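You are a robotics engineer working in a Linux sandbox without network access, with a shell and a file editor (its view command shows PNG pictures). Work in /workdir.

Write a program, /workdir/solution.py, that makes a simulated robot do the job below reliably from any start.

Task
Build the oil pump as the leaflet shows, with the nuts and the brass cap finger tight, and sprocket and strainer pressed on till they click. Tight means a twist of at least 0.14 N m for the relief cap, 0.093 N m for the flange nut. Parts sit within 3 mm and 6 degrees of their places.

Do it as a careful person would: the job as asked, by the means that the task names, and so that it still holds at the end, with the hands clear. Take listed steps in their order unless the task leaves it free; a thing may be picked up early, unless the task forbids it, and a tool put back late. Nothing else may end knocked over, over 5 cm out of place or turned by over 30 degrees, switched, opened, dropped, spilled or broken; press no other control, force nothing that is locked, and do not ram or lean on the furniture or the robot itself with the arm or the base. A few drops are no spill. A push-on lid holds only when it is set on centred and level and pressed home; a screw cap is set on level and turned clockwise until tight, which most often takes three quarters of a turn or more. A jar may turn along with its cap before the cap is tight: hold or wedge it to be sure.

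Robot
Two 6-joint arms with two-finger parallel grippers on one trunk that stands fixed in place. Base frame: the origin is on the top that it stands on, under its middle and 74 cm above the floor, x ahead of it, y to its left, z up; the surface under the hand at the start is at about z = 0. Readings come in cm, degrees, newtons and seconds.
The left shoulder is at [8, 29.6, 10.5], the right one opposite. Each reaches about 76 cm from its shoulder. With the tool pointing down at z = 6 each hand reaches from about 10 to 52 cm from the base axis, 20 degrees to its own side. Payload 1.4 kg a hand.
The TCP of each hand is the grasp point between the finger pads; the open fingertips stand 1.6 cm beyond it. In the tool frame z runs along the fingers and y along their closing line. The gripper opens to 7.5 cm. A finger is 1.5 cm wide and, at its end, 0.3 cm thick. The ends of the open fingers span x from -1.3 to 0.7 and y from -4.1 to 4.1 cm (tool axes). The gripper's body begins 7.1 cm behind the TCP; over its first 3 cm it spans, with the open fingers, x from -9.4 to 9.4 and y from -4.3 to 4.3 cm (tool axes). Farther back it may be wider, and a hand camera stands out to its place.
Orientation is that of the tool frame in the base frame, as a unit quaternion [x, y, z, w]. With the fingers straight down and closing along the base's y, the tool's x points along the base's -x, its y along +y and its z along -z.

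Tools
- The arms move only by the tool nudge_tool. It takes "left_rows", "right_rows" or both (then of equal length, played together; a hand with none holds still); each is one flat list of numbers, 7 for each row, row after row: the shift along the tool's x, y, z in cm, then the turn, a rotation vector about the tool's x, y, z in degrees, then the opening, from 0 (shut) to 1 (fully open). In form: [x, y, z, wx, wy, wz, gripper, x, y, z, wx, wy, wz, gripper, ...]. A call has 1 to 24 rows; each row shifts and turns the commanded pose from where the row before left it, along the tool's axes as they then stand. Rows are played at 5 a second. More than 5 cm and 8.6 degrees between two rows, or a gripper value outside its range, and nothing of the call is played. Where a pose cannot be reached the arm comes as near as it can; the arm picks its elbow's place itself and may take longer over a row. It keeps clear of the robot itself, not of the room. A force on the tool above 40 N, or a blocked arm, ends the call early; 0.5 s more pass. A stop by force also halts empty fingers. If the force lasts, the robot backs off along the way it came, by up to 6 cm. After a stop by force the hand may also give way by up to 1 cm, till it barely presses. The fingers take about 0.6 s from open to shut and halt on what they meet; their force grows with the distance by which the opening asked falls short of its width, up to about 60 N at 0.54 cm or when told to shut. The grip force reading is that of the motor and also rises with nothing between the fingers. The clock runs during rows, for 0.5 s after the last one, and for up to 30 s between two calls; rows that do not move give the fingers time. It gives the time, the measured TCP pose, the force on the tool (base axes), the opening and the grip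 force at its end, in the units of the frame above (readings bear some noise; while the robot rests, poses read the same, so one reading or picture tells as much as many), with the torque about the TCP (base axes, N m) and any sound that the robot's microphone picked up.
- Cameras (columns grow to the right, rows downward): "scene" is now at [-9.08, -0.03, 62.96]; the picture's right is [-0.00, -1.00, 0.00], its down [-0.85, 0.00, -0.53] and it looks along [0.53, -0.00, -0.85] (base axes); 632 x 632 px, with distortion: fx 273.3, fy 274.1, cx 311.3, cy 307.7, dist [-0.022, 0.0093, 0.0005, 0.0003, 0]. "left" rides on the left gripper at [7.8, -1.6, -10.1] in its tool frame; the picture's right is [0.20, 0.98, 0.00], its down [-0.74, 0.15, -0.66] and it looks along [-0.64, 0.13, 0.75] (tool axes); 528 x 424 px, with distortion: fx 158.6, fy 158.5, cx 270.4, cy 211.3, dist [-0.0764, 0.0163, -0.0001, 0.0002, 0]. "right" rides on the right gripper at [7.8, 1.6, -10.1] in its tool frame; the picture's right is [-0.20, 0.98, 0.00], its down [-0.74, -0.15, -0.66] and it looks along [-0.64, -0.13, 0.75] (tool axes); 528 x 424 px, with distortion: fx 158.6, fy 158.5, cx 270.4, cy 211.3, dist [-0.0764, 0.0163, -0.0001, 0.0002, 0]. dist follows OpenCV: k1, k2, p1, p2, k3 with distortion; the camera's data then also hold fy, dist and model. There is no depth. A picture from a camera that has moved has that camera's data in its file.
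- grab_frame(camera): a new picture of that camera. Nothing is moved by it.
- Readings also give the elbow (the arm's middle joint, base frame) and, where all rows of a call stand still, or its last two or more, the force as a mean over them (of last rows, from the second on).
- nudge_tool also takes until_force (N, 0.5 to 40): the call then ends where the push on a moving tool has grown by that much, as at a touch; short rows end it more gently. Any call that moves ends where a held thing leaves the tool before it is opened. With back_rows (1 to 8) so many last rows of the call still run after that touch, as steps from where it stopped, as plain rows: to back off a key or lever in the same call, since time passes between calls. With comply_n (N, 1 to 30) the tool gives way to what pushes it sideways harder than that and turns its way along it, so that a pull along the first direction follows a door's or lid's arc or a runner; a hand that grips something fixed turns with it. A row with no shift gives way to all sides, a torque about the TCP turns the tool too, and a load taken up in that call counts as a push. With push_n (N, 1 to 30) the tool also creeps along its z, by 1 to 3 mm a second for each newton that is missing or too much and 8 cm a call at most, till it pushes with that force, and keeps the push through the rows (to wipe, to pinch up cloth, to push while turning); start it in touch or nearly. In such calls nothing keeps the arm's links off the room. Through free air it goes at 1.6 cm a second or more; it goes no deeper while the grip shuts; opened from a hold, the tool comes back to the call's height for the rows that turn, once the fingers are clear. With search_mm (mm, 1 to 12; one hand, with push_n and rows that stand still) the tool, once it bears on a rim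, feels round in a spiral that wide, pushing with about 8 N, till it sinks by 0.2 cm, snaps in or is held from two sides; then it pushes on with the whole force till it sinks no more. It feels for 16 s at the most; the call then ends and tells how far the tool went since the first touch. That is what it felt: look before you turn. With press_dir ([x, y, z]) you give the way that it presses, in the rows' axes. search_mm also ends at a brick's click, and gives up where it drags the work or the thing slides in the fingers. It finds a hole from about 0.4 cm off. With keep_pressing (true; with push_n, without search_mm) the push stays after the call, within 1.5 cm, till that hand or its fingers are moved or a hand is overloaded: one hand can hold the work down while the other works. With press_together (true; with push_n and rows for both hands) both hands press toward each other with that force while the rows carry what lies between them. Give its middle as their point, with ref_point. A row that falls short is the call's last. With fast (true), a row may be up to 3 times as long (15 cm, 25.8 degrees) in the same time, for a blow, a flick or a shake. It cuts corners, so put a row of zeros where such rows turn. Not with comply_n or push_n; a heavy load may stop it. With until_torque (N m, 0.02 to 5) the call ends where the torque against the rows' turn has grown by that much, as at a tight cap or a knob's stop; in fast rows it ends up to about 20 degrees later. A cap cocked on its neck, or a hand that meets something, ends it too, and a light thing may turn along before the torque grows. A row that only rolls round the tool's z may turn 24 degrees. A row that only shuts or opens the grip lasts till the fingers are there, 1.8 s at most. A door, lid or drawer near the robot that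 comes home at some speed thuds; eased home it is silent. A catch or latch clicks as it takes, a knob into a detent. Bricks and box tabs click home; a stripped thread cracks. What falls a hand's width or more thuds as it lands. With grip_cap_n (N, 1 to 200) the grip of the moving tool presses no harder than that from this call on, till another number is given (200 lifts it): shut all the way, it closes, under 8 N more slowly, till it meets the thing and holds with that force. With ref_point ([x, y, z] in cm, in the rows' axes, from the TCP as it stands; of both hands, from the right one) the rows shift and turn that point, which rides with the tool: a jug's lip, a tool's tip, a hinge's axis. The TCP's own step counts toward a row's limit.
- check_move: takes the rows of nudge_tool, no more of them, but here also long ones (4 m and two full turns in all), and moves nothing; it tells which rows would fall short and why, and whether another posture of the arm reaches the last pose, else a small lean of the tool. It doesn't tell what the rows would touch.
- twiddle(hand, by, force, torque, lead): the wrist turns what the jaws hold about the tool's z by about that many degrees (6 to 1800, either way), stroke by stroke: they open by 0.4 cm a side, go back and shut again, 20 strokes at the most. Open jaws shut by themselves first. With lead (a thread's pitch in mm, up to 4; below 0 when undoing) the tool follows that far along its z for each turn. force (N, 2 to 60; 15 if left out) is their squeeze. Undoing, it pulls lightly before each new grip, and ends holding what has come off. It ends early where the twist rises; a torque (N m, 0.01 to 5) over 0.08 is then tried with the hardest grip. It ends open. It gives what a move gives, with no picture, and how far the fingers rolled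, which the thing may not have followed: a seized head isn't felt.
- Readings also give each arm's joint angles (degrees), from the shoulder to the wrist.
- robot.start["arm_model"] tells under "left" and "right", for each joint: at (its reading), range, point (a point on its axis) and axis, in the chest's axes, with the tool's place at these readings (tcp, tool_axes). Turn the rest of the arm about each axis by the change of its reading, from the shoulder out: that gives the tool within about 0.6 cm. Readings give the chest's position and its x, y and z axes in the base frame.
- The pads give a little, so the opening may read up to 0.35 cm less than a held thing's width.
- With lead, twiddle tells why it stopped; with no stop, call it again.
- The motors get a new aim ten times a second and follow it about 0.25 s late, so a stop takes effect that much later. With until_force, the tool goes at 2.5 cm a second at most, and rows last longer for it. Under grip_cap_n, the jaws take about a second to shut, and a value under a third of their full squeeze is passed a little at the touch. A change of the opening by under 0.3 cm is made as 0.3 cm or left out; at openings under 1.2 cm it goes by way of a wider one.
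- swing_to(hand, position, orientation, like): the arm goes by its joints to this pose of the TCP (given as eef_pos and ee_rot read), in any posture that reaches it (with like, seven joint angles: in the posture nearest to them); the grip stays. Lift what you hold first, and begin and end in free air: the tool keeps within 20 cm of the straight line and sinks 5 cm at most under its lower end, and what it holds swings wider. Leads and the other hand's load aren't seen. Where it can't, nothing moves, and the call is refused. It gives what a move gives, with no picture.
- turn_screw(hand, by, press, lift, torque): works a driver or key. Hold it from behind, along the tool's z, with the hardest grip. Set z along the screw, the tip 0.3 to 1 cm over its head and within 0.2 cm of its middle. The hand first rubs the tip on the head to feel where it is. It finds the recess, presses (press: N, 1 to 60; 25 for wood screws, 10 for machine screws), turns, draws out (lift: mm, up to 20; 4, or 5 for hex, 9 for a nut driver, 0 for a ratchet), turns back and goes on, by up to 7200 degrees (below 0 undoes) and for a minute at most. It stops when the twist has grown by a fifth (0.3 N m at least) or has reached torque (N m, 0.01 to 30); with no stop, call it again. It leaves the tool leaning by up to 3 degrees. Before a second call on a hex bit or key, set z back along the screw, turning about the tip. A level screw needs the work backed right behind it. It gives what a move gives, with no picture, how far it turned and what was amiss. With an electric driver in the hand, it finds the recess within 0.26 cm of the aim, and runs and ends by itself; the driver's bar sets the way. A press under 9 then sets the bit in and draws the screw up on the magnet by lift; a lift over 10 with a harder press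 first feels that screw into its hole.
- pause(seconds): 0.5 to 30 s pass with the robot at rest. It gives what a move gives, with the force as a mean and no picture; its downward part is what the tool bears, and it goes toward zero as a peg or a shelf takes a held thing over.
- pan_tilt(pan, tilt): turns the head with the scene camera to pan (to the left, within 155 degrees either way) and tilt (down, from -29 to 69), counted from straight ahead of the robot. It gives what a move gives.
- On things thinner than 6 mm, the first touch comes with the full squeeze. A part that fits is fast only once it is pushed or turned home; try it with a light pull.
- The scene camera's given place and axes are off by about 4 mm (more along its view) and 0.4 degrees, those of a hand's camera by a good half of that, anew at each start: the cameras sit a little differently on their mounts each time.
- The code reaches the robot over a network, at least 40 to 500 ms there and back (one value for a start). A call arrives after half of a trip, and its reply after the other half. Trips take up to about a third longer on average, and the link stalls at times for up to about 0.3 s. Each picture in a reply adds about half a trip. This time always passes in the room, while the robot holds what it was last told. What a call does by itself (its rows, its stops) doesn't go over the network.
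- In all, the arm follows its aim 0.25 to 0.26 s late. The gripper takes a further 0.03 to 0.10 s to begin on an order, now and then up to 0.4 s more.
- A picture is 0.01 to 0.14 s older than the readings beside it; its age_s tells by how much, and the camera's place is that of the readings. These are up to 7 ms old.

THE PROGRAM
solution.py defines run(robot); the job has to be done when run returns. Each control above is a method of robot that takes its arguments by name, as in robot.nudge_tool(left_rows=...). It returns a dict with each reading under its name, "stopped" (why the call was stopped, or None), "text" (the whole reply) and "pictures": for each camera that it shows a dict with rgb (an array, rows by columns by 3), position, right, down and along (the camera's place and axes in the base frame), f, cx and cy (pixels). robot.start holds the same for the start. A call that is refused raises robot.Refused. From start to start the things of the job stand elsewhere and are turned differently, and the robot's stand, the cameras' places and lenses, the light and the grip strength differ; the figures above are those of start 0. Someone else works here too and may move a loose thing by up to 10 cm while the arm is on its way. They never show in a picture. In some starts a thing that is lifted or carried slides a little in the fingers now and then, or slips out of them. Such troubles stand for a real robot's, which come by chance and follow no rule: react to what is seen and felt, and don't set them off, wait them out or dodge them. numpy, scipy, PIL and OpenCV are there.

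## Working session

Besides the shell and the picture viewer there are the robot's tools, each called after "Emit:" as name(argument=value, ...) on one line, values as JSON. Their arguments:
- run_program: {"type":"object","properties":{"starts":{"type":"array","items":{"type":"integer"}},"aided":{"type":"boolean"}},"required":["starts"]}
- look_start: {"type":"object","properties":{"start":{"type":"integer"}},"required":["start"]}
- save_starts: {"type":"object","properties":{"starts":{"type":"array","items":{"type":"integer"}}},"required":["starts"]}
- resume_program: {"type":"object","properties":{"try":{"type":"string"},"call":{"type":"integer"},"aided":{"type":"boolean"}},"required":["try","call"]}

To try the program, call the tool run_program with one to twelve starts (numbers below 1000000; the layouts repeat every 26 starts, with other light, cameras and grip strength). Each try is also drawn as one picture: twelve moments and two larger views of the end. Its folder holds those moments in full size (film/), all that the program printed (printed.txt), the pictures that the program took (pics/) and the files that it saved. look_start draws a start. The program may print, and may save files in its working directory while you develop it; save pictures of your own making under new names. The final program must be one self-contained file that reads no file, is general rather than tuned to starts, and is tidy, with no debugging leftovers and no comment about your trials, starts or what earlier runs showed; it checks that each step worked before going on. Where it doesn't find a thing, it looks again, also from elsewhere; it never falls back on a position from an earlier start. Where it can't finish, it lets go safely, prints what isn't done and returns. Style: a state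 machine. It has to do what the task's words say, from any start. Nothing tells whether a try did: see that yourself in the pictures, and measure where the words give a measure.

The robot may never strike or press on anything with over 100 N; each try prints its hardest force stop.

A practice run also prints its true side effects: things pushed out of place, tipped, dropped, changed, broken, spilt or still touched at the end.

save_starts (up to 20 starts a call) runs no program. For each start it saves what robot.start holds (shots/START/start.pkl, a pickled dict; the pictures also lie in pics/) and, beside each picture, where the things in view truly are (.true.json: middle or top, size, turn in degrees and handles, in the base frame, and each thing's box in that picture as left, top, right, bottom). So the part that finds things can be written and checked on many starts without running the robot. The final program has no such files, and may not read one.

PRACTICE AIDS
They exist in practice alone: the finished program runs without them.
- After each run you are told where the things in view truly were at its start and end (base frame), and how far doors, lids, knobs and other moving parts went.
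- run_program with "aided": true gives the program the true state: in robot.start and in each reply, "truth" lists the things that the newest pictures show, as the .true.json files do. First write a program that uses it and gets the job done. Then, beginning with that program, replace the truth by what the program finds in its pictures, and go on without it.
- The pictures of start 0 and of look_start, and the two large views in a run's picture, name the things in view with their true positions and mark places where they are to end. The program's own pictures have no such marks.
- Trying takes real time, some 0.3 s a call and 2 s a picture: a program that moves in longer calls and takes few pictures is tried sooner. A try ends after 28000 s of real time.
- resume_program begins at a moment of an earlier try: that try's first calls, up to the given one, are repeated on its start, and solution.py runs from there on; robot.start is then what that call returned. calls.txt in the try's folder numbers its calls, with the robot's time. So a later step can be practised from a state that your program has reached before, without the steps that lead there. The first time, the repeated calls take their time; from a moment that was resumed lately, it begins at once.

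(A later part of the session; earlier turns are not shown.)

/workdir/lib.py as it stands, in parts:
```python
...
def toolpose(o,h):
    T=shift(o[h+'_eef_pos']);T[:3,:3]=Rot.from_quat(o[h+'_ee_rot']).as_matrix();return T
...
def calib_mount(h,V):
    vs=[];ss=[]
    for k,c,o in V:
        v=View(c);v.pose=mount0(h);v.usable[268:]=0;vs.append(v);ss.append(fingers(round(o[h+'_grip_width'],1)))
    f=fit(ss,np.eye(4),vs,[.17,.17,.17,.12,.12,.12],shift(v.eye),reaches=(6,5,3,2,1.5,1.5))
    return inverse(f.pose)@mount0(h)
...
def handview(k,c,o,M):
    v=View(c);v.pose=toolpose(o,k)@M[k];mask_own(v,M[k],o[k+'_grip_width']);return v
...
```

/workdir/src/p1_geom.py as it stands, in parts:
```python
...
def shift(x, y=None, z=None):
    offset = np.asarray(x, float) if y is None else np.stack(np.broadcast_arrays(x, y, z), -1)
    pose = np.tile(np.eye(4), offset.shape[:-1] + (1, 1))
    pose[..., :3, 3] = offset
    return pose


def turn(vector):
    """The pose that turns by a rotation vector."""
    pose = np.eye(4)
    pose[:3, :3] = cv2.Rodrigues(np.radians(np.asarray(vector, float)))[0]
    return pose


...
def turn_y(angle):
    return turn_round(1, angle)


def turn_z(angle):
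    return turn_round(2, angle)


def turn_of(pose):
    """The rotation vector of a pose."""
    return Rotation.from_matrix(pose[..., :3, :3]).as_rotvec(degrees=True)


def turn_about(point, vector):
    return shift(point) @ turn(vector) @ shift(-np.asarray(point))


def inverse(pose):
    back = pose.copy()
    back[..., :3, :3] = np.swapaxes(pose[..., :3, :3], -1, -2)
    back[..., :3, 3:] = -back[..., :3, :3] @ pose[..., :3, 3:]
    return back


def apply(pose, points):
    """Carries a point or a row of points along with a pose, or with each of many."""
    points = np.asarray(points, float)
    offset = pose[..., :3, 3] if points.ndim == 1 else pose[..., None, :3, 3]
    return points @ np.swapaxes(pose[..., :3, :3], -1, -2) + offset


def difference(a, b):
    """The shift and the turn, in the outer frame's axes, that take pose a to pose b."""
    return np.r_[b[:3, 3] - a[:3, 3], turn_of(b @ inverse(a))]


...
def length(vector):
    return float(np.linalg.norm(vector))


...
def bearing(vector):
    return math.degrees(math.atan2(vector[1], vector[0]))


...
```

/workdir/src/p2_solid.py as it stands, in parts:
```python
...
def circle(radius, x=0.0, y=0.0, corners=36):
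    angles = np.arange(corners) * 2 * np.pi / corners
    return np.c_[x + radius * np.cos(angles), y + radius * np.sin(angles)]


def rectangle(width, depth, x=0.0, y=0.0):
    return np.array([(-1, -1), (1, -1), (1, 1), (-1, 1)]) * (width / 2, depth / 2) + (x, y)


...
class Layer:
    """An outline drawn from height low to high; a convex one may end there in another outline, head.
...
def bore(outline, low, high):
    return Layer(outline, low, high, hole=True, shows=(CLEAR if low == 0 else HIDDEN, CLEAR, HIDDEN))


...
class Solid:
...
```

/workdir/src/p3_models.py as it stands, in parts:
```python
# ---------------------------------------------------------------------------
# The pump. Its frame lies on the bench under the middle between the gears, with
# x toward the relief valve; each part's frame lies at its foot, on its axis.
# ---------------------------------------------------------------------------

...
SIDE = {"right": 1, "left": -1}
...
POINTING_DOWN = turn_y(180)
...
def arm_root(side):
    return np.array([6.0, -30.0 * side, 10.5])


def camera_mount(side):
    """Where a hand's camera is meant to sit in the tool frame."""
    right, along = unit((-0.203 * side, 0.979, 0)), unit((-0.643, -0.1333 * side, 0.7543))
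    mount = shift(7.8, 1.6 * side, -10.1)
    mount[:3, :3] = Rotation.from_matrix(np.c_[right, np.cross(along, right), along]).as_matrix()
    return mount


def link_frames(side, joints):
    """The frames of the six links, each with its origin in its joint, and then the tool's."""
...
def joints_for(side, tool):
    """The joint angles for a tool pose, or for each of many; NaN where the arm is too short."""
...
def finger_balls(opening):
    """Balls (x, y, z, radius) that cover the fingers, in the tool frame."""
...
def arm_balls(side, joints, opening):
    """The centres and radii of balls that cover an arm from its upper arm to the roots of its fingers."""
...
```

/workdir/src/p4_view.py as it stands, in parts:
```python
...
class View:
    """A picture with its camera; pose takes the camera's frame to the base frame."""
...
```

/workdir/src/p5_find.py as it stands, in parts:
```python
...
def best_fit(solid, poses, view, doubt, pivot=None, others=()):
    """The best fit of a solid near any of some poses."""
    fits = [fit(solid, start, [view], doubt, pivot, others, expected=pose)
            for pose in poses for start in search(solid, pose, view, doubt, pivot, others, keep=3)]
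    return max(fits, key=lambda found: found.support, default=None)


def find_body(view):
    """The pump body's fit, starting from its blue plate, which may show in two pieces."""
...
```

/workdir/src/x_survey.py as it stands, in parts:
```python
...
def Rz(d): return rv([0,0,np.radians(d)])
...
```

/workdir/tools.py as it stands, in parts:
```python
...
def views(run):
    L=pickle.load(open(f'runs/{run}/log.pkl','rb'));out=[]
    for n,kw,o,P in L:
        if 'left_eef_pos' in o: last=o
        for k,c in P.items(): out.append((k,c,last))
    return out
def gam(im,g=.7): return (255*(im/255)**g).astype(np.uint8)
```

View /workdir/tmp/a.png

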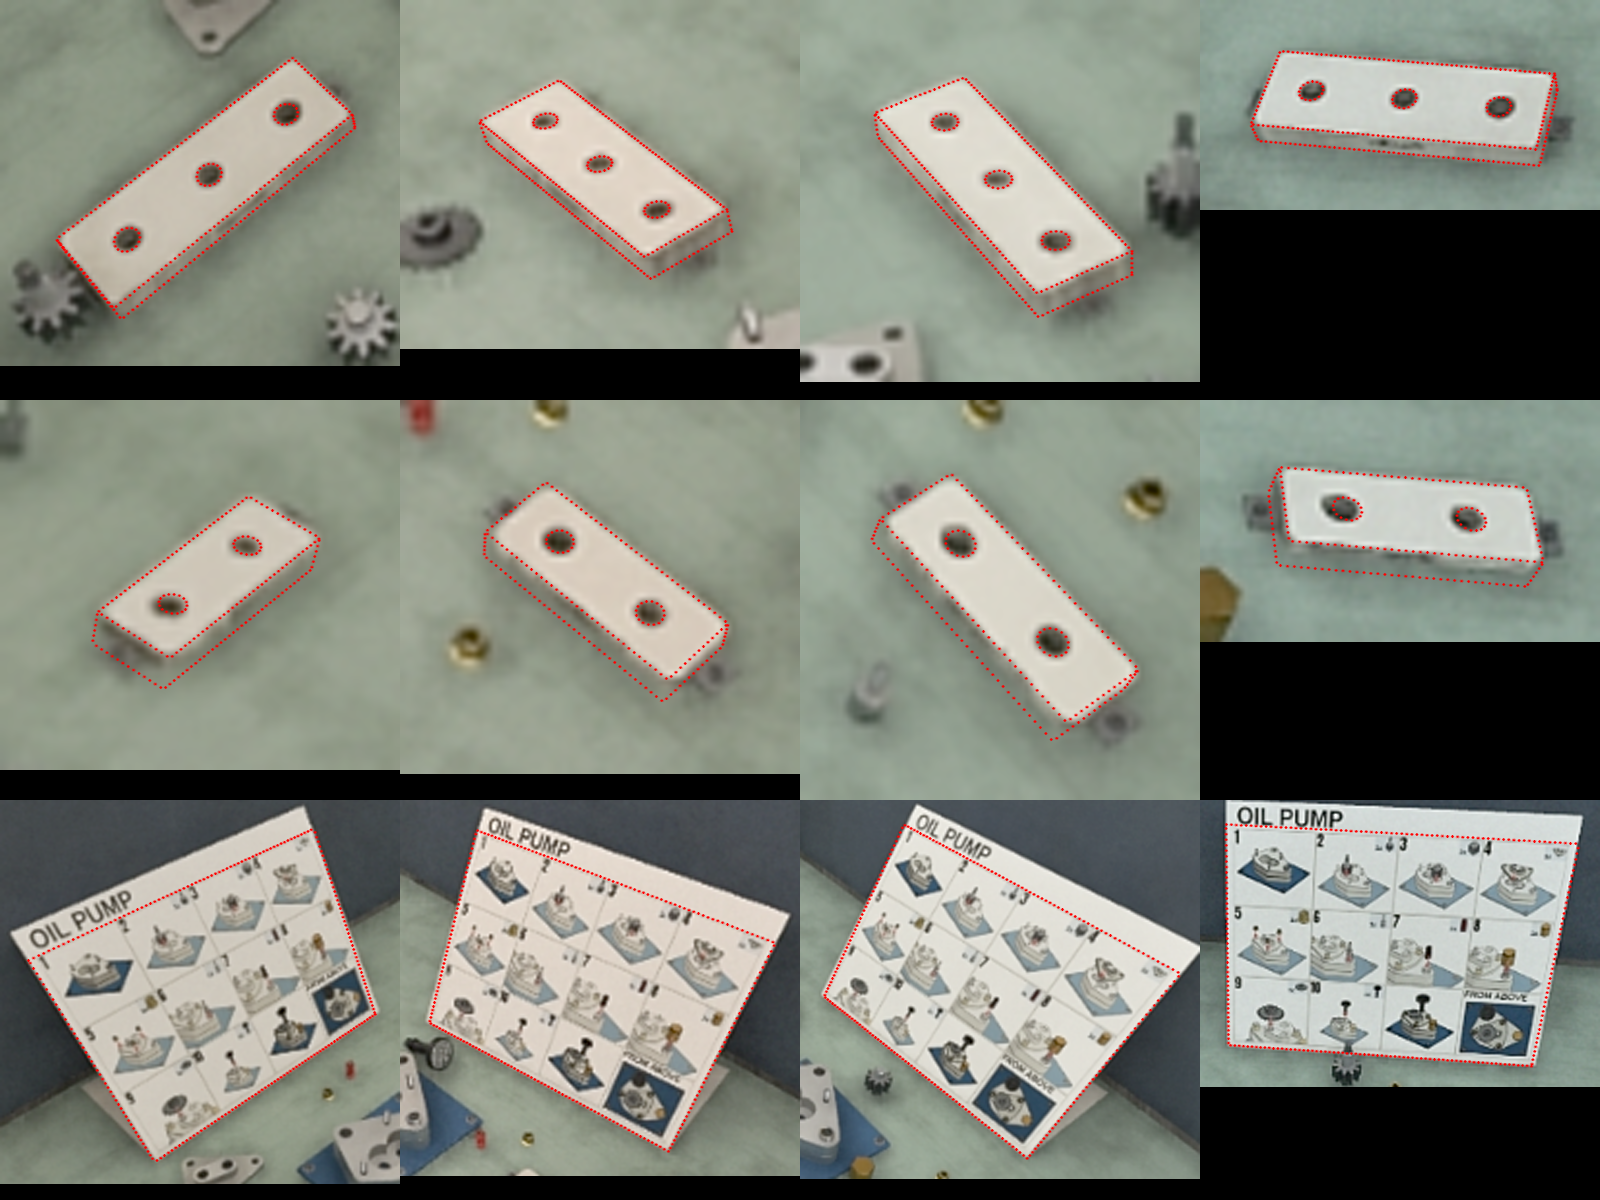

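```bash
cd /workdir && python3 - <<'E'
p='/workdir/src/p3_models.py';s=open(p).read()
s=s.replace('''

# ---------------------------------------------------------------------------
# The arms' build''','''
LARGE_RACK = Solid([Layer(rectangle(17.0, 5.66), 0, 1.6, shows=(FAINT, CLEAR, FAINT)),
                    Layer(rectangle(20.6, 2.4), 0, 0.3, shows=(HIDDEN, HIDDEN, HIDDEN)),
                    *(bore(circle(0.75, x), 0.3, 1.6) for x in (-5.7, 0, 5.7))], 0.3)
SMALL_RACK = Solid([Layer(rectangle(11.0, 4.0), 0, 1.3, shows=(FAINT, CLEAR, FAINT)),
                    Layer(rectangle(14.6, 2.4), 0, 0.3, shows=(HIDDEN, HIDDEN, HIDDEN)),
                    *(bore(circle(0.7, x), 0.3, 1.3) for x in (-2.7, 2.7))], 0.3)
LEAFLET = Solid([Layer(rectangle(42, 19.3), 0, 26.5, rectangle(42, 0.3, 0, 3.5), shows=(FAINT, CLEAR, CLEAR))], 0.6)


# ---------------------------------------------------------------------------
# The arms' build''')
open(p,'w').write(s)
E
cat > dev/rec.py <<'E'


import pickle as _pickle, time as _time, traceback as _tb
np.set_printoptions(suppress=True, linewidth=200)
class Recorder:
    def __init__(s, robot):
        s.r = robot; s.start = robot.start; s.Refused = robot.Refused; s.log = []; s.keep('start', {}, robot.start)
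        s.truth = robot.start.get('truth')
        globals()['REC'] = s
    def keep(s, name, kw, o):
        pics = {c: {k: v for k, v in p.items() if k != 'rgb'} for c, p in (o.get('pictures') or {}).items()}
        for c in pics: pics[c]['png'] = cv2.imencode('.png', o['pictures'][c]['rgb'])[1]
        s.log.append((name, kw, {k: v for k, v in o.items() if k != 'pictures'}, pics))
        if 'truth' in o: s.truth = o['truth']
        return o
    def __getattr__(s, name):
        return lambda **kw: s.keep(name, kw, getattr(s.r, name)(**kw))
    def save(s): _pickle.dump(s.log, open('log.pkl', 'wb'))
E
python3 - <<'E'
p='/workdir/tools.py';s=open(p).read()
s=s.replace("        for k,c in P.items(): out.append((k,c,last))","""        for k,c in P.items():
            if 'png' in c: c['rgb']=cv2.imdecode(c.pop('png'),1)
            out.append((k,c,last))""")
open(p,'w').write(s)
E
cat > dev/x_cal.py <<'E'


def run(robot):
    robot = Recorder(robot)
    try: go(robot)
    finally: robot.save()
def go(robot):
    st = {'o': robot.start}; grip = {h: 1. for h in SIDE}
    def pose(h):
        T = shift(st['o'][h+'_eef_pos']); T[:3, :3] = Rotation.from_quat(st['o'][h+'_ee_rot']).as_matrix(); return T
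    aim = {h: pose(h) for h in SIDE}
    def play(h, poses):
        rows = []
        for T in poses:
            D = inverse(aim[h]) @ T; rows.append([*D[:3, 3], *turn_of(D), grip[h]]); aim[h] = T
        for i in range(0, len(rows), 24):
            st['o'] = robot.nudge_tool(**{h+'_rows': np.ravel(rows[i:i+24]).tolist()})
            if st['o']['stopped']: print(st['o']['stopped'])
        robot.log[-1][2]['aim'] = dict(aim)
    def line(h, q):
        q0 = joints_for(SIDE[h], aim[h]); return np.linspace(q0, q, int(np.abs(q-q0).sum()/7)+2)[1:]
    def goq(h, q): play(h, link_frames(SIDE[h], line(h, np.array(q, float)))[6])
    for h in ('left', 'right'):
        sg = SIDE[h]; az = joints_for(sg, aim[h])[0]*sg
        goq(h, joints_for(sg, shift(6, -30*sg, 13) @ turn_z(az) @ shift(17, 0, 0) @ turn_y(5) @ POINTING_DOWN))
        for g in (1, .45, .16):
            grip[h] = g; play(h, [aim[h]]); robot.grab_frame(camera=h)
        grip[h] = 1.
        goq(h, [az*sg, -35, 100, 70, 90, 0]); goq(h, [0, -35, 100, 50, 90, 0])
    B = find_body(View(robot.grab_frame(camera='scene')['pictures']['scene'])).pose
    rng = np.random.default_rng(int(abs(B[0, 3])*1000))
    def ok(h, q):
        C, R = arm_balls(SIDE[h], q, 7.5); T = link_frames(SIDE[h], q)[6]
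        F = finger_balls(7.5); C = np.concatenate([C, apply(T, F[:, :3])], -2); R = np.r_[R, F[:, 3]]
        L = apply(inverse(B), C)
        return np.all(C[..., 2]-R > 8.5) and np.all(L[..., 1]+R < 13+.5*L[..., 2])
    for h in ('left', 'right'):
        sg = SIDE[h]; n = 0; tries = 0
        while n < 22 and tries < 40000:
            tries += 1
            q = rng.uniform([-30, -30, 40, -20, 40, -112], [80, 70, 150, 85, 140, 112])
            cam = link_frames(sg, q)[6] @ camera_mount(sg); p = apply(inverse(cam) @ B, (0, 0, 4))
            if not (10 < length(p) < 27 and p[2] > 0 and abs(p[0]/p[2]) < .7 and -.8 < p[1]/p[2] < -.1): continue
            if not ok(h, line(h, q)): continue
            goq(h, q); robot.grab_frame(camera=h); n += 1
        goq(h, [20, -20, 100, 60, 90, 0])
        az = bearing(B[:3, 3]-arm_root(sg))
        T = shift(*B[:2, 3], 10) @ turn_z(az) @ shift(4, 0, 0) @ turn_y(-25) @ POINTING_DOWN
        goq(h, joints_for(sg, T)); robot.grab_frame(camera=h)
        if h == 'left':
            for ax in (1, 0, 2):
                for d in (.2, .2, .2, -.1, -.1, -.1, -.1, -.2):
                    play(h, [shift(turn_z(az)[:3, ax]*d) @ aim[h]]); robot.grab_frame(camera=h)
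        goq(h, [0, -35, 100, 50, 90, 0])
E
cat > mk.sh <<'E'
#!/bin/bash
# mk.sh extra-files... : builds solution.py from src/p*.py plus dev files
cd /workdir
python3 - "$@" <<'P'
import sys,glob
s='\n\n\n'.join(open(f).read().strip('\n') for f in sorted(glob.glob('src/p[0-9]*.py'))+sys.argv[1:])+'\n'
open('solution.py','w').write(s); compile(s,'solution.py','exec'); print(s.count('\n'),'lines')
P
E
chmod +x mk.sh; ./mk.sh dev/rec.py dev/x_cal.py; df -h /workdir | tail -1
```

```text
755 lines
/dev/vda        252G  2.1G   80G   3% /
```

Emit:
run_program(starts=[5,6,8,9,12,16,17,20], aided=true)

```text
start 5: the program ran to its end; ended at 404 s after 197 calls; force stops 0; side effects: none; picture: runs/011_start5/film.png
truly, at the start (base frame, cm): long shaft gear middle [24.0, 29.6, 3.7], turned -173.0 degrees; short shaft gear middle [34.3, 22.9, 2.4], turned -34.0 degrees; pump cover middle [17.2, -3.8, 1.1], turned -3.0 degrees; relief piston middle [38.8, -9.6, 2.1], turned 21.0 degrees; relief spring middle [31.5, -39.0, 1.3], turned 174.0 degrees; flange nut middle [26.3, -12.6, 0.6], turned -72.0 degrees; flange nut middle [20.4, -16.5, 0.6], turned -150.0 degrees; flange nut middle [20.4, -23.5, 0.6], turned 163.0 degrees; relief cap middle [21.9, -29.7, 1.5], turned 11.0 degrees; drive sprocket middle [32.1, 37.6, 0.7], turned 127.0 degrees; oil strainer middle [49.3, 26.2, 1.6], turned -147.0 degrees; leaflet middle [70.1, 6.9, 13.3], turned -87.0 degrees; engine oil bottle middle [73.0, -55.0, 10.2], turned -89.0 degrees
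truly, at the end (base frame, cm): long shaft gear middle [24.0, 29.6, 3.7], turned -173.0 degrees; short shaft gear middle [34.3, 22.9, 2.4], turned -34.0 degrees; pump cover middle [17.2, -3.8, 1.1], turned -3.0 degrees; relief piston middle [38.8, -9.6, 2.1], turned 21.0 degrees; relief spring middle [31.5, -39.0, 1.3], turned 174.0 degrees; flange nut middle [26.3, -12.6, 0.6], turned -72.0 degrees; flange nut middle [20.4, -16.5, 0.6], turned -150.0 degrees; flange nut middle [20.4, -23.5, 0.6], turned 163.0 degrees; relief cap middle [21.9, -29.7, 1.5], turned 11.0 degrees; drive sprocket middle [32.1, 37.6, 0.7], turned 127.0 degrees; oil strainer middle [49.3, 26.2, 1.6], turned -147.0 degrees

start 6: the program ran to its end; ended at 458 s after 203 calls; force stops 0; side effects: none; picture: runs/011_start6/film.png
truly, at the start (base frame, cm): long shaft gear middle [30.1, 34.1, 3.7], turned -143.0 degrees; short shaft gear middle [40.3, 10.0, 2.4], turned 151.0 degrees; pump cover middle [28.6, 12.8, 1.1], turned -113.0 degrees; relief piston middle [48.2, -38.5, 2.1], turned -7.0 degrees; relief spring middle [21.1, -17.7, 1.3], turned 42.0 degrees; flange nut middle [27.0, -8.5, 0.6], turned 60.0 degrees; flange nut middle [29.4, -16.4, 0.6], turned -111.0 degrees; flange nut middle [26.2, -1.2, 0.6], turned -133.0 degrees; relief cap middle [47.9, -21.4, 1.5], turned -79.0 degrees; drive sprocket middle [52.2, 17.2, 0.7], turned -87.0 degrees; oil strainer middle [52.5, -1.6, 1.6], turned 178.0 degrees; leaflet middle [70.1, -1.1, 13.3], turned -91.0 degrees; white grease can middle [73.0, 57.0, 9.7], turned -89.0 degrees; white grease can cap middle [73.0, 57.0, 18.7], turned -89.0 degrees
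truly, at the end (base frame, cm): long shaft gear middle [30.1, 34.1, 3.7], turned -143.0 degrees; short shaft gear middle [40.3, 10.0, 2.4], turned 151.0 degrees; pump cover middle [28.6, 12.8, 1.1], turned -113.0 degrees; relief piston middle [48.2, -38.5, 2.1], turned -7.0 degrees; relief spring middle [21.1, -17.7, 1.3], turned 42.0 degrees; flange nut middle [27.0, -8.5, 0.6], turned 60.0 degrees; flange nut middle [29.4, -16.4, 0.6], turned -111.0 degrees; flange nut middle [26.2, -1.2, 0.6], turned -133.0 degrees; relief cap middle [47.9, -21.4, 1.5], turned -79.0 degrees; drive sprocket middle [52.2, 17.2, 0.7], turned -87.0 degrees; oil strainer middle [52.5, -1.6, 1.6], turned 178.0 degrees

start 8: the program ran to its end; ended at 373 s after 191 calls; force stops 0; side effects: none; picture: runs/011_start8/film.png
truly, at the start (base frame, cm): long shaft gear middle [51.7, 39.9, 3.7], turned 145.0 degrees; short shaft gear middle [52.9, 25.7, 2.4], turned 27.0 degrees; pump cover middle [26.6, 7.8, 1.1], turned -131.0 degrees; relief piston middle [51.1, 6.1, 2.1], turned -69.0 degrees; relief spring middle [21.4, -20.6, 1.3], turned 13.0 degrees; flange nut middle [30.9, -8.8, 0.6], turned 29.0 degrees; flange nut middle [23.2, -9.1, 0.6], turned 111.0 degrees; flange nut middle [38.0, -18.4, 0.6], turned -159.0 degrees; relief cap middle [21.6, -28.3, 1.5], turned -148.0 degrees; drive sprocket middle [31.8, 26.1, 0.7], turned 77.0 degrees; oil strainer middle [41.3, 42.4, 1.6], turned 126.0 degrees; leaflet middle [69.7, -3.0, 13.3], turned -87.0 degrees; engine oil bottle middle [73.0, -55.0, 10.2], turned -89.0 degrees
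truly, at the end (base frame, cm): long shaft gear middle [51.7, 39.9, 3.7], turned 145.0 degrees; short shaft gear middle [52.9, 25.7, 2.4], turned 27.0 degrees; pump cover middle [26.6, 7.8, 1.1], turned -131.0 degrees; relief piston middle [51.1, 6.1, 2.1], turned -69.0 degrees; relief spring middle [21.4, -20.6, 1.3], turned 13.0 degrees; flange nut middle [30.9, -8.8, 0.6], turned 29.0 degrees; flange nut middle [23.2, -9.1, 0.6], turned 111.0 degrees; flange nut middle [38.0, -18.4, 0.6], turned -159.0 degrees; relief cap middle [21.6, -28.3, 1.5], turned -148.0 degrees; drive sprocket middle [31.8, 26.1, 0.7], turned 77.0 degrees; oil strainer middle [41.3, 42.4, 1.6], turned 126.0 degrees

start 9: the program ran to its end; ended at 377 s after 195 calls; force stops 0; side effects: none; picture: runs/011_start9/film.png
truly, at the start (base frame, cm): long shaft gear middle [27.4, -9.5, 3.7], turned 69.0 degrees; short shaft gear middle [25.7, 4.1, 2.4], turned 139.0 degrees; pump cover middle [51.6, 10.8, 1.1], turned -1.0 degrees; relief piston middle [50.8, -37.9, 2.1], turned -83.0 degrees; relief spring middle [53.8, -22.4, 1.3], turned 45.0 degrees; flange nut middle [38.7, 9.7, 0.6], turned -137.0 degrees; flange nut middle [16.5, -17.0, 0.6], turned -81.0 degrees; flange nut middle [26.6, -2.8, 0.6], turned -14.0 degrees; relief cap middle [34.0, -19.0, 1.5], turned 154.0 degrees; drive sprocket middle [26.5, 29.0, 0.7], turned -145.0 degrees; oil strainer middle [37.3, 22.2, 2.5], turned 172.0 degrees; leaflet middle [68.7, -6.5, 13.3], turned -89.0 degrees; white grease can middle [73.0, 57.0, 9.7], turned -89.0 degrees; white grease can cap middle [73.0, 57.0, 18.7], turned -89.0 degrees
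truly, at the end (base frame, cm): long shaft gear middle [27.4, -9.5, 3.7], turned 69.0 degrees; short shaft gear middle [25.7, 4.1, 2.4], turned 139.0 degrees; pump cover middle [51.6, 10.8, 1.1], turned -1.0 degrees; relief piston middle [50.8, -37.9, 2.1], turned -83.0 degrees; relief spring middle [53.8, -22.4, 1.3], turned 45.0 degrees; flange nut middle [38.7, 9.7, 0.6], turned -137.0 degrees; flange nut middle [16.5, -17.0, 0.6], turned -81.0 degrees; flange nut middle [26.6, -2.8, 0.6], turned -14.0 degrees; relief cap middle [34.0, -19.0, 1.5], turned 154.0 degrees; drive sprocket middle [26.5, 29.0, 0.7], turned -145.0 degrees; oil strainer middle [37.3, 22.2, 2.5], turned 172.0 degrees

start 12: the program ran to its end; ended at 415 s after 197 calls; force stops 0; side effects: none; picture: runs/011_start12/film.png
truly, at the start (base frame, cm): long shaft gear middle [22.7, 36.6, 3.7], turned 77.0 degrees; short shaft gear middle [40.7, 18.1, 2.4], turned -125.0 degrees; pump cover middle [21.0, 19.6, 1.1], turned 51.0 degrees; relief piston middle [29.6, -4.9, 2.1], turned -158.0 degrees; relief spring middle [34.0, -37.9, 1.3], turned -53.0 degrees; flange nut middle [51.5, 0.8, 0.6], turned -133.0 degrees; flange nut middle [15.3, 1.6, 0.6], turned -58.0 degrees; flange nut middle [23.6, -14.2, 0.6], turned 127.0 degrees; relief cap middle [44.6, -34.5, 1.5], turned 13.0 degrees; drive sprocket middle [51.7, 25.8, 0.7], turned -80.0 degrees; oil strainer middle [21.4, -1.3, 1.6], turned -111.0 degrees; leaflet middle [68.4, -1.5, 13.3], turned -91.0 degrees; engine oil bottle middle [73.0, -55.0, 10.2], turned -89.0 degrees
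truly, at the end (base frame, cm): long shaft gear middle [22.7, 36.6, 3.7], turned 77.0 degrees; short shaft gear middle [40.7, 18.1, 2.4], turned -125.0 degrees; pump cover middle [21.0, 19.6, 1.1], turned 51.0 degrees; relief piston middle [29.6, -4.9, 2.1], turned -158.0 degrees; relief spring middle [34.0, -37.9, 1.3], turned -53.0 degrees; flange nut middle [51.5, 0.8, 0.6], turned -133.0 degrees; flange nut middle [15.3, 1.6, 0.6], turned -58.0 degrees; flange nut middle [23.6, -14.2, 0.6], turned 127.0 degrees; relief cap middle [44.6, -34.5, 1.5], turned 13.0 degrees; drive sprocket middle [51.7, 25.8, 0.7], turned -80.0 degrees; oil strainer middle [21.4, -1.3, 1.6], turned -111.0 degrees

start 16: the program ran to its end; ended at 390 s after 193 calls; force stops 0; side effects: none; picture: runs/011_start16/film.png
truly, at the start (base frame, cm): long shaft gear middle [52.9, 31.4, 3.7], turned -152.0 degrees; short shaft gear middle [20.6, 20.3, 2.4], turned -13.0 degrees; pump cover middle [19.3, -5.3, 1.1], turned -146.0 degrees; relief piston middle [51.3, 0.0, 2.1], turned 177.0 degrees; relief spring middle [43.2, -19.4, 1.3], turned -116.0 degrees; flange nut middle [56.2, -38.9, 0.6], turned -115.0 degrees; flange nut middle [28.5, -20.9, 0.6], turned 90.0 degrees; flange nut middle [29.3, -16.2, 0.6], turned -84.0 degrees; relief cap middle [50.9, -24.4, 1.5], turned 52.0 degrees; drive sprocket middle [35.6, 30.8, 0.7], turned -178.0 degrees; oil strainer middle [55.4, 15.7, 1.6], turned -142.0 degrees; leaflet middle [68.6, -6.4, 13.3], turned -89.0 degrees; white grease can middle [73.0, 57.0, 9.7], turned -89.0 degrees; white grease can cap middle [73.0, 57.0, 18.7], turned -89.0 degrees
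truly, at the end (base frame, cm): long shaft gear middle [52.9, 31.4, 3.7], turned -152.0 degrees; short shaft gear middle [20.6, 20.3, 2.4], turned -13.0 degrees; pump cover middle [19.3, -5.3, 1.1], turned -146.0 degrees; relief piston middle [51.3, 0.0, 2.1], turned 177.0 degrees; relief spring middle [43.2, -19.4, 1.3], turned -116.0 degrees; flange nut middle [56.2, -38.9, 0.6], turned -115.0 degrees; flange nut middle [28.5, -20.9, 0.6], turned 90.0 degrees; flange nut middle [29.3, -16.2, 0.6], turned -84.0 degrees; relief cap middle [50.9, -24.4, 1.5], turned 52.0 degrees; drive sprocket middle [35.6, 30.8, 0.7], turned -178.0 degrees; oil strainer middle [55.4, 15.7, 1.6], turned -142.0 degrees

start 17: the program ran to its end; ended at 416 s after 197 calls; force stops 0; side effects: none; picture: runs/011_start17/film.png
truly, at the start (base frame, cm): long shaft gear middle [49.7, 7.5, 3.7], turned 45.0 degrees; short shaft gear middle [59.2, 37.6, 2.4], turned -110.0 degrees; pump cover middle [18.8, 8.9, 1.1], turned 125.0 degrees; relief piston middle [52.5, -35.9, 2.1], turned -74.0 degrees; relief spring middle [27.5, -11.3, 1.3], turned 155.0 degrees; flange nut middle [22.0, -4.8, 0.6], turned 52.0 degrees; flange nut middle [32.3, -10.3, 0.6], turned 176.0 degrees; flange nut middle [52.2, -15.9, 0.6], turned -15.0 degrees; relief cap middle [36.9, -29.6, 1.5], turned 107.0 degrees; drive sprocket middle [33.0, 30.2, 0.7], turned 140.0 degrees; oil strainer middle [48.2, 33.3, 1.6], turned 149.0 degrees; leaflet middle [68.7, 0.4, 13.3], turned -91.0 degrees; engine oil bottle middle [73.0, -55.0, 10.2], turned -89.0 degrees
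truly, at the end (base frame, cm): long shaft gear middle [49.7, 7.5, 3.7], turned 45.0 degrees; short shaft gear middle [59.2, 37.6, 2.4], turned -110.0 degrees; pump cover middle [18.8, 8.9, 1.1], turned 125.0 degrees; relief piston middle [52.5, -35.9, 2.1], turned -74.0 degrees; relief spring middle [27.5, -11.3, 1.3], turned 155.0 degrees; flange nut middle [22.0, -4.8, 0.6], turned 52.0 degrees; flange nut middle [32.3, -10.3, 0.6], turned 176.0 degrees; flange nut middle [52.2, -15.9, 0.6], turned -15.0 degrees; relief cap middle [36.9, -29.6, 1.5], turned 107.0 degrees; drive sprocket middle [33.0, 30.2, 0.7], turned 140.0 degrees; oil strainer middle [48.2, 33.3, 1.6], turned 149.0 degrees

start 20: the program ran to its end; ended at 402 s after 188 calls; force stops 0; side effects: none; picture: runs/011_start20/film.png
truly, at the start (base frame, cm): long shaft gear middle [31.7, 34.4, 3.7], turned -74.0 degrees; short shaft gear middle [24.3, 37.3, 2.4], turned 132.0 degrees; pump cover middle [19.4, 19.8, 1.1], turned -38.0 degrees; relief piston middle [36.4, 18.5, 2.1], turned -113.0 degrees; relief spring middle [45.8, -31.0, 1.3], turned 124.0 degrees; flange nut middle [21.0, -3.2, 0.6], turned -4.0 degrees; flange nut middle [23.4, -13.3, 0.6], turned 97.0 degrees; flange nut middle [37.2, -9.8, 0.6], turned -109.0 degrees; relief cap middle [50.1, -20.1, 1.5], turned -7.0 degrees; drive sprocket middle [49.3, 24.4, 0.7], turned 164.0 degrees; oil strainer middle [51.3, 11.5, 1.6], turned 60.0 degrees; leaflet middle [68.5, -1.9, 13.3], turned -96.0 degrees; engine oil bottle middle [73.0, -55.0, 10.2], turned -89.0 degrees
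truly, at the end (base frame, cm): long shaft gear middle [31.7, 34.4, 3.7], turned -74.0 degrees; short shaft gear middle [24.3, 37.3, 2.4], turned 132.0 degrees; pump cover middle [19.4, 19.8, 1.1], turned -38.0 degrees; relief piston middle [36.4, 18.5, 2.1], turned -113.0 degrees; relief spring middle [45.8, -31.0, 1.3], turned 124.0 degrees; flange nut middle [21.0, -3.2, 0.6], turned -4.0 degrees; flange nut middle [23.4, -13.3, 0.6], turned 97.0 degrees; flange nut middle [37.2, -9.8, 0.6], turned -109.0 degrees; relief cap middle [50.1, -20.1, 1.5], turned -7.0 degrees; drive sprocket middle [49.3, 24.4, 0.7], turned 164.0 degrees; oil strainer middle [51.3, 11.5, 1.6], turned 60.0 degrees
```

```bash
cd /workdir && cat > dev/cal1.py <<'E'
import os; os.environ['OMP_NUM_THREADS']='1';os.environ['OPENBLAS_NUM_THREADS']='1'
import sys; sys.path.insert(0,'/workdir')
from lib import *
cv2.setNumThreads(1)
def one(s):
    V=views(f'011_start{s}')
    M={'left':calib_mount('left',V[3:6]),'right':calib_mount('right',V[6:9])}
    B=find_body(View(V[9][1])).pose;out=[];E={}
    for k,c,o in V[10:]:
        v=handview(k,c,o,M);Tr=toolpose(o,k);pv=shift(apply(Tr,[-4.4,0,-12]))
        T0=Tr@inverse(E.get(k,np.eye(4)))@inverse(Tr)@B
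        f=best_fit(BODY,[T0],v,np.array([.5,.5,.5,1.5,1.5,1.5]),pv)
        if f.support<.6: f=max(f,best_fit(BODY,[B,f.pose],v,np.array([1,1,1,3,3,3.]),pv),key=lambda f:f.support)
        f=fit(BODY,f.pose,[v],[2,2,2,9,9,9],pv,reaches=(3,2,1.5,1.5))
        Tt=B@inverse(f.pose)@Tr
        if f.support>.55: E[k]=inverse(Tr)@Tt
        out.append(dict(h=k,Tr=Tr,Tt=Tt,sup=f.support,o={a:b for a,b in o.items() if a not in('truth','text')}))
    return s,B,M,out
if __name__=='__main__':
    from multiprocessing import Pool
    R=Pool(2).map(one,[5,6,8,9,12,16,17,20])
    pickle.dump(R,open('tmp/cal.pkl','wb'))
    for s,B,M,out in R:
        print(s,np.sort([round(x['sup'],2) for x in out])[[0,1,2,3,5,30,-1]])
        for h in SIDE:
            D=np.array([difference(x['Tr'],x['Tt']) for x in out if x['h']==h and x['sup']>.55]);print('  ',h,D.mean(0).round(2),D.std(0).round(2),end=' ')
            D=np.array([difference(x['o']['aim'][h],x['Tr']) for x in out if x['h']==h]);print('lag',D.mean(0).round(2),D.std(0).round(2))
E
time python3 dev/cal1.py
```

```text
5 [0.66 0.66 0.66 0.67 0.67 0.71 0.86]
   right [-0.   -0.18 -0.2   2.15  1.62 -3.74] [0.21 0.22 0.31 0.9  1.14 0.91] lag [ 0.01 -0.05  0.03 -0.07  0.06 -0.03] [0.08 0.09 0.14 0.34 0.26 0.3 ]
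   left [ 0.63  0.73 -0.8   2.33  1.05 -0.9 ] [0.17 0.19 0.22 0.74 0.43 0.22] lag [-0.06 -0.   -0.09  0.15 -0.03 -0.  ] [0.09 0.09 0.17 0.21 0.26 0.23]
6 [0.63 0.65 0.67 0.67 0.68 0.71 0.86]
   right [ 1.11  0.1   0.03 -1.77 -1.97  3.41] [0.22 0.23 0.16 1.22 1.2  0.81] lag [-0.02 -0.07 -0.12 -0.01  0.06 -0.08] [0.07 0.12 0.16 0.24 0.27 0.26]
   left [ 1.73  0.4  -0.88  3.86 -1.   -1.74] [0.18 0.26 0.27 0.64 0.55 0.74] lag [-0.02  0.05 -0.03  0.08  0.11 -0.06] [0.1  0.09 0.22 0.27 0.31 0.17]
8 [0.64 0.64 0.65 0.65 0.65 0.68 0.84]
   right [-0.17  0.05  0.43  2.22 -0.95 -2.11] [0.19 0.19 0.25 0.96 0.64 0.31] lag [ 0.05 -0.08 -0.05 -0.14 -0.07 -0.  ] [0.08 0.1  0.17 0.28 0.21 0.26]
   left [ 0.55  0.08 -0.57  2.66 -0.28  0.8 ] [0.11 0.2  0.21 0.4  0.87 0.32] lag [ 0.08  0.11 -0.04 -0.1   0.03  0.04] [0.08 0.1  0.18 0.21 0.3  0.2 ]
9 [0.61 0.61 0.62 0.63 0.64 0.67 0.82]
   right [ 0.63 -0.87 -0.52 -1.75  0.96 -0.42] [0.17 0.16 0.18 0.45 0.52 0.21] lag [-0.05 -0.05  0.04 -0.02  0.19 -0.2 ] [0.1  0.12 0.1  0.26 0.26 0.27]
   left [ 0.42 -1.18 -0.05  0.09 -2.92 -1.45] [0.22 0.15 0.18 0.39 0.73 0.27] lag [-0.03 -0.08 -0.03  0.15  0.08  0.03] [0.07 0.08 0.2  0.26 0.3  0.23]
12 [0.67 0.67 0.67 0.68 0.68 0.71 0.84]
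   right [-0.45 -0.06 -0.35  0.26  0.37 -2.47] [0.14 0.14 0.17 0.85 1.28 0.39] lag [ 0.04 -0.04 -0.01 -0.07  0.09  0.01] [0.09 0.11 0.09 0.3  0.27 0.23]
   left [-0.64 -0.08 -0.01 -0.34 -1.41  0.62] [0.1  0.14 0.15 0.27 0.34 0.14] lag [-0.13 -0.03  0.04 -0.01  0.01 -0.14] [0.11 0.08 0.18 0.22 0.25 0.23]
16 [0.58 0.59 0.63 0.64 0.64 0.68 0.85]
   right [-0.41 -0.01  0.34  1.17 -2.64  1.72] [0.23 0.28 0.41 0.64 1.35 0.28] lag [-0.07 -0.01 -0.09 -0.1   0.06 -0.02] [0.09 0.08 0.16 0.28 0.23 0.21]
   left [-0.19 -1.22  0.11  0.85 -3.64 -0.37] [0.18 0.14 0.24 0.42 0.48 0.46] lag [-0.02 -0.05 -0.06 -0.04 -0.01 -0.07] [0.09 0.08 0.2  0.28 0.28 0.22]
17 [0.68 0.7  0.7  0.7  0.71 0.74 0.85]
   right [-0.46  0.55 -0.25 -1.01 -1.08  1.42] [0.13 0.13 0.15 0.76 0.7  0.33] lag [ 0.07 -0.07 -0.06 -0.04 -0.08 -0.06] [0.08 0.1  0.15 0.29 0.29 0.25]
   left [-0.52  0.44 -0.12 -1.05 -0.93 -2.72] [0.17 0.13 0.15 0.92 0.82 0.44] lag [-0.02  0.   -0.08  0.   -0.01 -0.05] [0.1  0.07 0.18 0.22 0.31 0.19]
20 [0.66 0.67 0.68 0.68 0.68 0.74 0.85]
   right [-0.29  0.03 -0.29  0.2   0.85  0.09] [0.08 0.07 0.18 0.48 0.45 0.37] lag [ 0.   -0.1  -0.08  0.02  0.1  -0.08] [0.1  0.1  0.15 0.21 0.24 0.29]
   left [-0.54 -0.13  0.18 -0.4  -2.72  0.12] [0.2  0.17 0.17 0.4  0.35 0.17] lag [ 0.09  0.08 -0.04 -0.04  0.05  0.1 ] [0.08 0.11 0.19 0.27 0.24 0.23]
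real	2m45.254s
user	5m8.797s
sys	0m13.962s
```

```bash
cd /workdir && cat > dev/cal2.py <<'E'
import sys; sys.path.insert(0,'/workdir')
from lib import *
from scipy.optimize import least_squares
R=pickle.load(open('tmp/cal.pkl','rb'))
def torques(sg,q):
    fr=link_frames(sg,q);P=[f[...,:3,3] for f in fr]
    ms=[((P[1]+P[2])/2,1.4,1),((P[2]+P[3])/2,1.0,2),((P[3]+P[4])/2,.5,3),(apply(fr[6],[-4.4,0,-11]),.9,5)]
    return np.stack([sum(np.sum(fr[j][...,:3,JOINT_AXES[j]]*np.cross(c-P[j],[0,0,-9.8*m]),-1)/100 for c,m,l in ms if l>=j)*(sg if j in(0,4,5) else 1) for j in range(6)],-1)
def model(sg,q,d,x):
    T=link_frames(sg,q+x[:6]+torques(sg,q)*x[6:12]+d*x[12:18]+(q-[20,20,90,50,90,0])*x[30:36]/100)[6]
    return shift(x[24:27])@turn_about(arm_root(sg),x[27:30])@T@shift(x[18:21])@turn(x[21:24])
def err(A,B): return np.c_[B[:,:3,3]-A[:,:3,3],turn_of(B@inverse(A))]
if __name__=='__main__':
  sets={'off':[2]*6+[0]*30,'flex':[2]*6+[0,1,1,1,1,0]+[0]*24,'back':[2]*6+[0,1,1,1,1,0]+[.3]*6+[0]*18,'tool':[2]*6+[0,1,1,1,1,0]+[.3]*6+[.1]*3+[.3]*3+[0]*12,'base':[2]*6+[0,1,1,1,1,0]+[.3]*6+[.1]*3+[.3]*3+[.2]*6+[0]*6,'gain':[2]*6+[0,1,1,1,1,0]+[.3]*6+[.1]*3+[.3]*3+[.2]*6+[1]*6}
  for name,sd in sets.items():
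    sd=np.array(sd,float);ii=np.flatnonzero(sd);X=[];E=[];BB=[]
    for s,B,M,out in R:
        D={}
        for h,sg in SIDE.items():
            o=[x for x in out if x['h']==h][:22];q=joints_for(sg,np.array([x['Tr'] for x in o]));D[sg]=q,np.sign(np.diff(np.r_[[[0,-35,100,50,90,0]],q],axis=0)),np.array([x['Tt'] for x in o])
        def un(z):
            x=np.zeros((2,36));x[:,ii]=z[3:].reshape(2,-1)*sd[ii];return x
        def res(z,raw=False):
            G=shift(z[0]*.5,z[1]*.5,0)@turn_about(B[:3,3],(0,0,z[2]*.4))
            e=np.vstack([err(model(sg,D[sg][0],D[sg][1],x),G@D[sg][2]) for sg,x in zip((1,-1),un(z))])
            return e if raw else np.r_[(e/[.04,.04,.04,.15,.15,.15]).ravel(),z]
        z=least_squares(res,np.zeros(3+2*len(ii)),max_nfev=4,method='trf',x_scale=100).x;X+=list(un(z));E.append(res(z,True));BB.append(z[:3]*[.5,.5,.4])
    X=np.array(X);print(name,np.vstack(E).std(0).round(3),'body',np.std(BB,0).round(2))
    if name in('back','gain','tool'):
        for k,n in enumerate('off flex back tool base gain'.split()):
            if sd[6*k:6*k+6].any(): print('   ',n,X[:,6*k:6*k+6].mean(0).round(3),X[:,6*k:6*k+6].std(0).round(3))
    if name=='tool': print(X[:,:18].round(2))
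  for s,B,M,out in R[:3]:
    o=[x for x in out if x['h']=='left'][22:];Rz=turn_z(bearing(B[:3,3]-arm_root(-1)))[:3,:3]
    for k,ax in enumerate((1,0,2)):
        oo=o[8*k:8*k+9]
        for n,f in (('cmd',lambda x:x['o']['aim']['left']),('read',lambda x:x['Tr']),('true',lambda x:x['Tt'])): print(s,ax,n,np.array([(f(x)-f(oo[0]))[:3,3]@Rz[:,ax] for x in oo]).round(2))
E
time python3 dev/cal2.py
```

```text
off [0.102 0.089 0.106 0.376 0.401 0.225] body [0.9 0.8 1.1]
flex [0.095 0.087 0.102 0.355 0.401 0.223] body [0.87 0.76 1.04]
back [0.079 0.072 0.098 0.34  0.384 0.211] body [0.85 0.77 1.04]
    off [ 0.007  0.226 -0.134 -0.887  0.532 -0.629] [0.998 0.613 1.338 1.563 1.332 2.243]
    flex [0.    0.017 0.051 0.155 0.049 0.   ] [0.    0.038 0.198 0.286 0.472 0.   ]
    back [-0.104 -0.011  0.03   0.019 -0.024 -0.091] [0.048 0.056 0.051 0.058 0.068 0.054]
tool [0.074 0.068 0.083 0.314 0.358 0.193] body [0.85 0.78 1.05]
    off [-0.031  0.189 -0.163 -0.842  0.51  -0.648] [1.007 0.488 1.485 1.603 1.335 2.194]
    flex [0.    0.02  0.05  0.262 0.185 0.   ] [0.    0.028 0.203 0.245 0.494 0.   ]
    back [-0.107 -0.012  0.032  0.026 -0.027 -0.082] [0.034 0.056 0.059 0.06  0.046 0.054]
    tool [-0.033 -0.001  0.019 -0.017 -0.146  0.015] [0.033 0.058 0.097 0.133 0.114 0.068]
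[[ 0.51 -0.05  1.72 -1.26 -1.17  4.    0.    0.02 -0.23  0.29  0.54  0.   -0.11 -0.1  -0.06 -0.11  0.04 -0.07]
 [-1.62 -0.37  2.88  0.93  0.34 -1.41  0.    0.04 -0.27  0.57  0.07  0.   -0.07 -0.09  0.01  0.1  -0.01 -0.08]
 [ 1.18  0.45 -0.49 -1.38  0.4  -4.29  0.   -0.01  0.05  0.49  0.4   0.   -0.12 -0.    0.07  0.08 -0.02 -0.1 ]
 [-0.56  1.36 -2.7   2.18  1.96 -3.04  0.   -0.03  0.36 -0.19  0.6   0.   -0.17  0.04  0.19  0.05 -0.04 -0.18]
 [ 1.41 -0.61  0.65 -2.61  0.41  2.07  0.    0.05 -0.07  0.48  1.13  0.   -0.12  0.02  0.05  0.04 -0.01 -0.09]
 [-0.81 -0.14  0.05  0.88  2.76  0.53  0.    0.03  0.12  0.04 -0.03  0.   -0.1  -0.06 -0.01  0.04 -0.04  0.02]
 [-0.97  0.22 -1.92  1.68  0.83  0.2   0.    0.03  0.34  0.15  0.4   0.   -0.1  -0.06  0.02 -0.03 -0.04 -0.07]
 [ 1.53  0.76  0.44 -2.53  1.01 -2.    0.   -0.03 -0.08  0.21  0.17  0.   -0.1   0.03 -0.01 -0.05  0.01 -0.18]
 [-0.62 -0.01 -0.06 -0.16  1.45  2.73  0.    0.04  0.07  0.29  0.17  0.   -0.08 -0.03  0.06  0.09 -0.02 -0.11]
 [ 0.67  0.4   0.15 -1.59  0.59  0.29  0.    0.   -0.08  0.7   0.17  0.   -0.12  0.1   0.09  0.12 -0.1  -0.09]
 [ 0.    0.41  0.18 -3.35 -0.77 -2.3   0.   -0.   -0.08  0.39 -0.56  0.   -0.12  0.01  0.05  0.04 -0.1  -0.05]
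 [ 0.26  0.73 -3.43 -1.74  2.6  -1.26  0.    0.01  0.5   0.05  0.34  0.   -0.14  0.01  0.06  0.04 -0.05 -0.04]
 [-0.33  0.28 -0.5  -0.38  0.   -2.45  0.    0.02  0.02  0.44  0.76  0.   -0.09  0.08  0.08  0.06  0.03 -0.08]
 [-0.79  0.16  0.05 -1.35 -2.21 -3.01  0.    0.03  0.03  0.37 -0.82  0.   -0.07 -0.02 -0.01  0.03 -0.09 -0.15]
 [-1.6  -0.18  0.67  0.   -1.24 -0.25  0.    0.05 -0.03 -0.11  0.24  0.   -0.03 -0.04 -0.02 -0.01  0.06  0.01]
 [ 1.23 -0.4  -0.3  -2.79  1.2  -0.19  0.    0.08  0.15  0.02 -0.62  0.   -0.16 -0.07 -0.04 -0.06 -0.08 -0.04]]
base [0.062 0.062 0.072 0.262 0.338 0.135] body [0.77 0.54 0.68]
gain [0.056 0.059 0.068 0.26  0.329 0.137] body [0.76 0.54 0.66]
    off [-0.152 -0.095  0.594 -0.608  0.264 -0.527] [0.624 0.669 0.934 1.683 1.337 2.256]
    flex [ 0.     0.069 -0.091  0.586  0.016  0.   ] [0.    0.091 0.183 0.402 0.442 0.   ]
    back [-0.12  -0.027 -0.004 -0.001 -0.039 -0.061] [0.037 0.036 0.046 0.047 0.054 0.057]
    tool [-0.029  0.004  0.045 -0.018 -0.179  0.011] [0.026 0.038 0.081 0.124 0.103 0.058]
    base [-0.002 -0.017 -0.199 -0.065 -0.61  -0.   ] [0.225 0.193 0.228 0.153 0.21  0.006]
    gain [ 0.353  0.114  0.426  0.383 -0.355 -0.077] [0.342 1.028 0.355 0.561 0.324 0.109]
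5 1 cmd [0.  0.2 0.4 0.6 0.5 0.4 0.3 0.2 0. ]
5 1 read [0.   0.16 0.28 0.47 0.44 0.27 0.29 0.23 0.03]
5 1 true [0.   0.01 0.03 0.21 0.22 0.23 0.23 0.21 0.05]
5 0 cmd [ 0.   0.2  0.4  0.6  0.5  0.4  0.3  0.2 -0. ]
5 0 read [ 0.    0.01  0.26  0.48  0.46  0.38  0.18  0.1  -0.09]
5 0 true [ 0.    0.01  0.26  0.48  0.45  0.36  0.19  0.09 -0.1 ]
5 2 cmd [0.  0.2 0.4 0.6 0.5 0.4 0.3 0.2 0. ]
5 2 read [0.   0.1  0.26 0.47 0.48 0.49 0.43 0.41 0.26]
5 2 true [0.   0.08 0.31 0.48 0.48 0.48 0.43 0.4  0.27]
6 1 cmd [0.  0.2 0.4 0.6 0.5 0.4 0.3 0.2 0. ]
6 1 read [0.   0.23 0.25 0.48 0.52 0.42 0.33 0.29 0.22]
6 1 true [0.   0.01 0.03 0.26 0.26 0.27 0.28 0.28 0.25]
6 0 cmd [ 0.   0.2  0.4  0.6  0.5  0.4  0.3  0.2 -0. ]
6 0 read [0.   0.24 0.47 0.78 0.7  0.5  0.31 0.26 0.05]
6 0 true [ 0.    0.22  0.42  0.66  0.58  0.41  0.27  0.2  -0.  ]
6 2 cmd [0.  0.2 0.4 0.6 0.5 0.4 0.3 0.2 0. ]
6 2 read [0.   0.17 0.85 1.27 1.16 0.56 0.51 0.18 0.08]
6 2 true [0.   0.23 0.93 1.34 1.23 0.6  0.41 0.22 0.07]
8 1 cmd [0.  0.2 0.4 0.6 0.5 0.4 0.3 0.2 0. ]
8 1 read [ 0.    0.1   0.2   0.33  0.29  0.16  0.12  0.11 -0.07]
8 1 true [ 0.    0.    0.02  0.1   0.1   0.1   0.11  0.1  -0.09]
8 0 cmd [ 0.   0.2  0.4  0.6  0.5  0.4  0.3  0.2 -0. ]
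8 0 read [0.   0.15 0.36 0.55 0.57 0.54 0.54 0.35 0.11]
8 0 true [0.   0.19 0.39 0.57 0.6  0.57 0.54 0.38 0.1 ]
8 2 cmd [0.  0.2 0.4 0.6 0.5 0.4 0.3 0.2 0. ]
8 2 read [0.   0.03 0.19 0.48 0.5  0.5  0.34 0.33 0.19]
8 2 true [0.   0.07 0.25 0.56 0.56 0.54 0.39 0.39 0.25]
real	0m26.029s
user	0m35.299s
sys	0m0.163s
```

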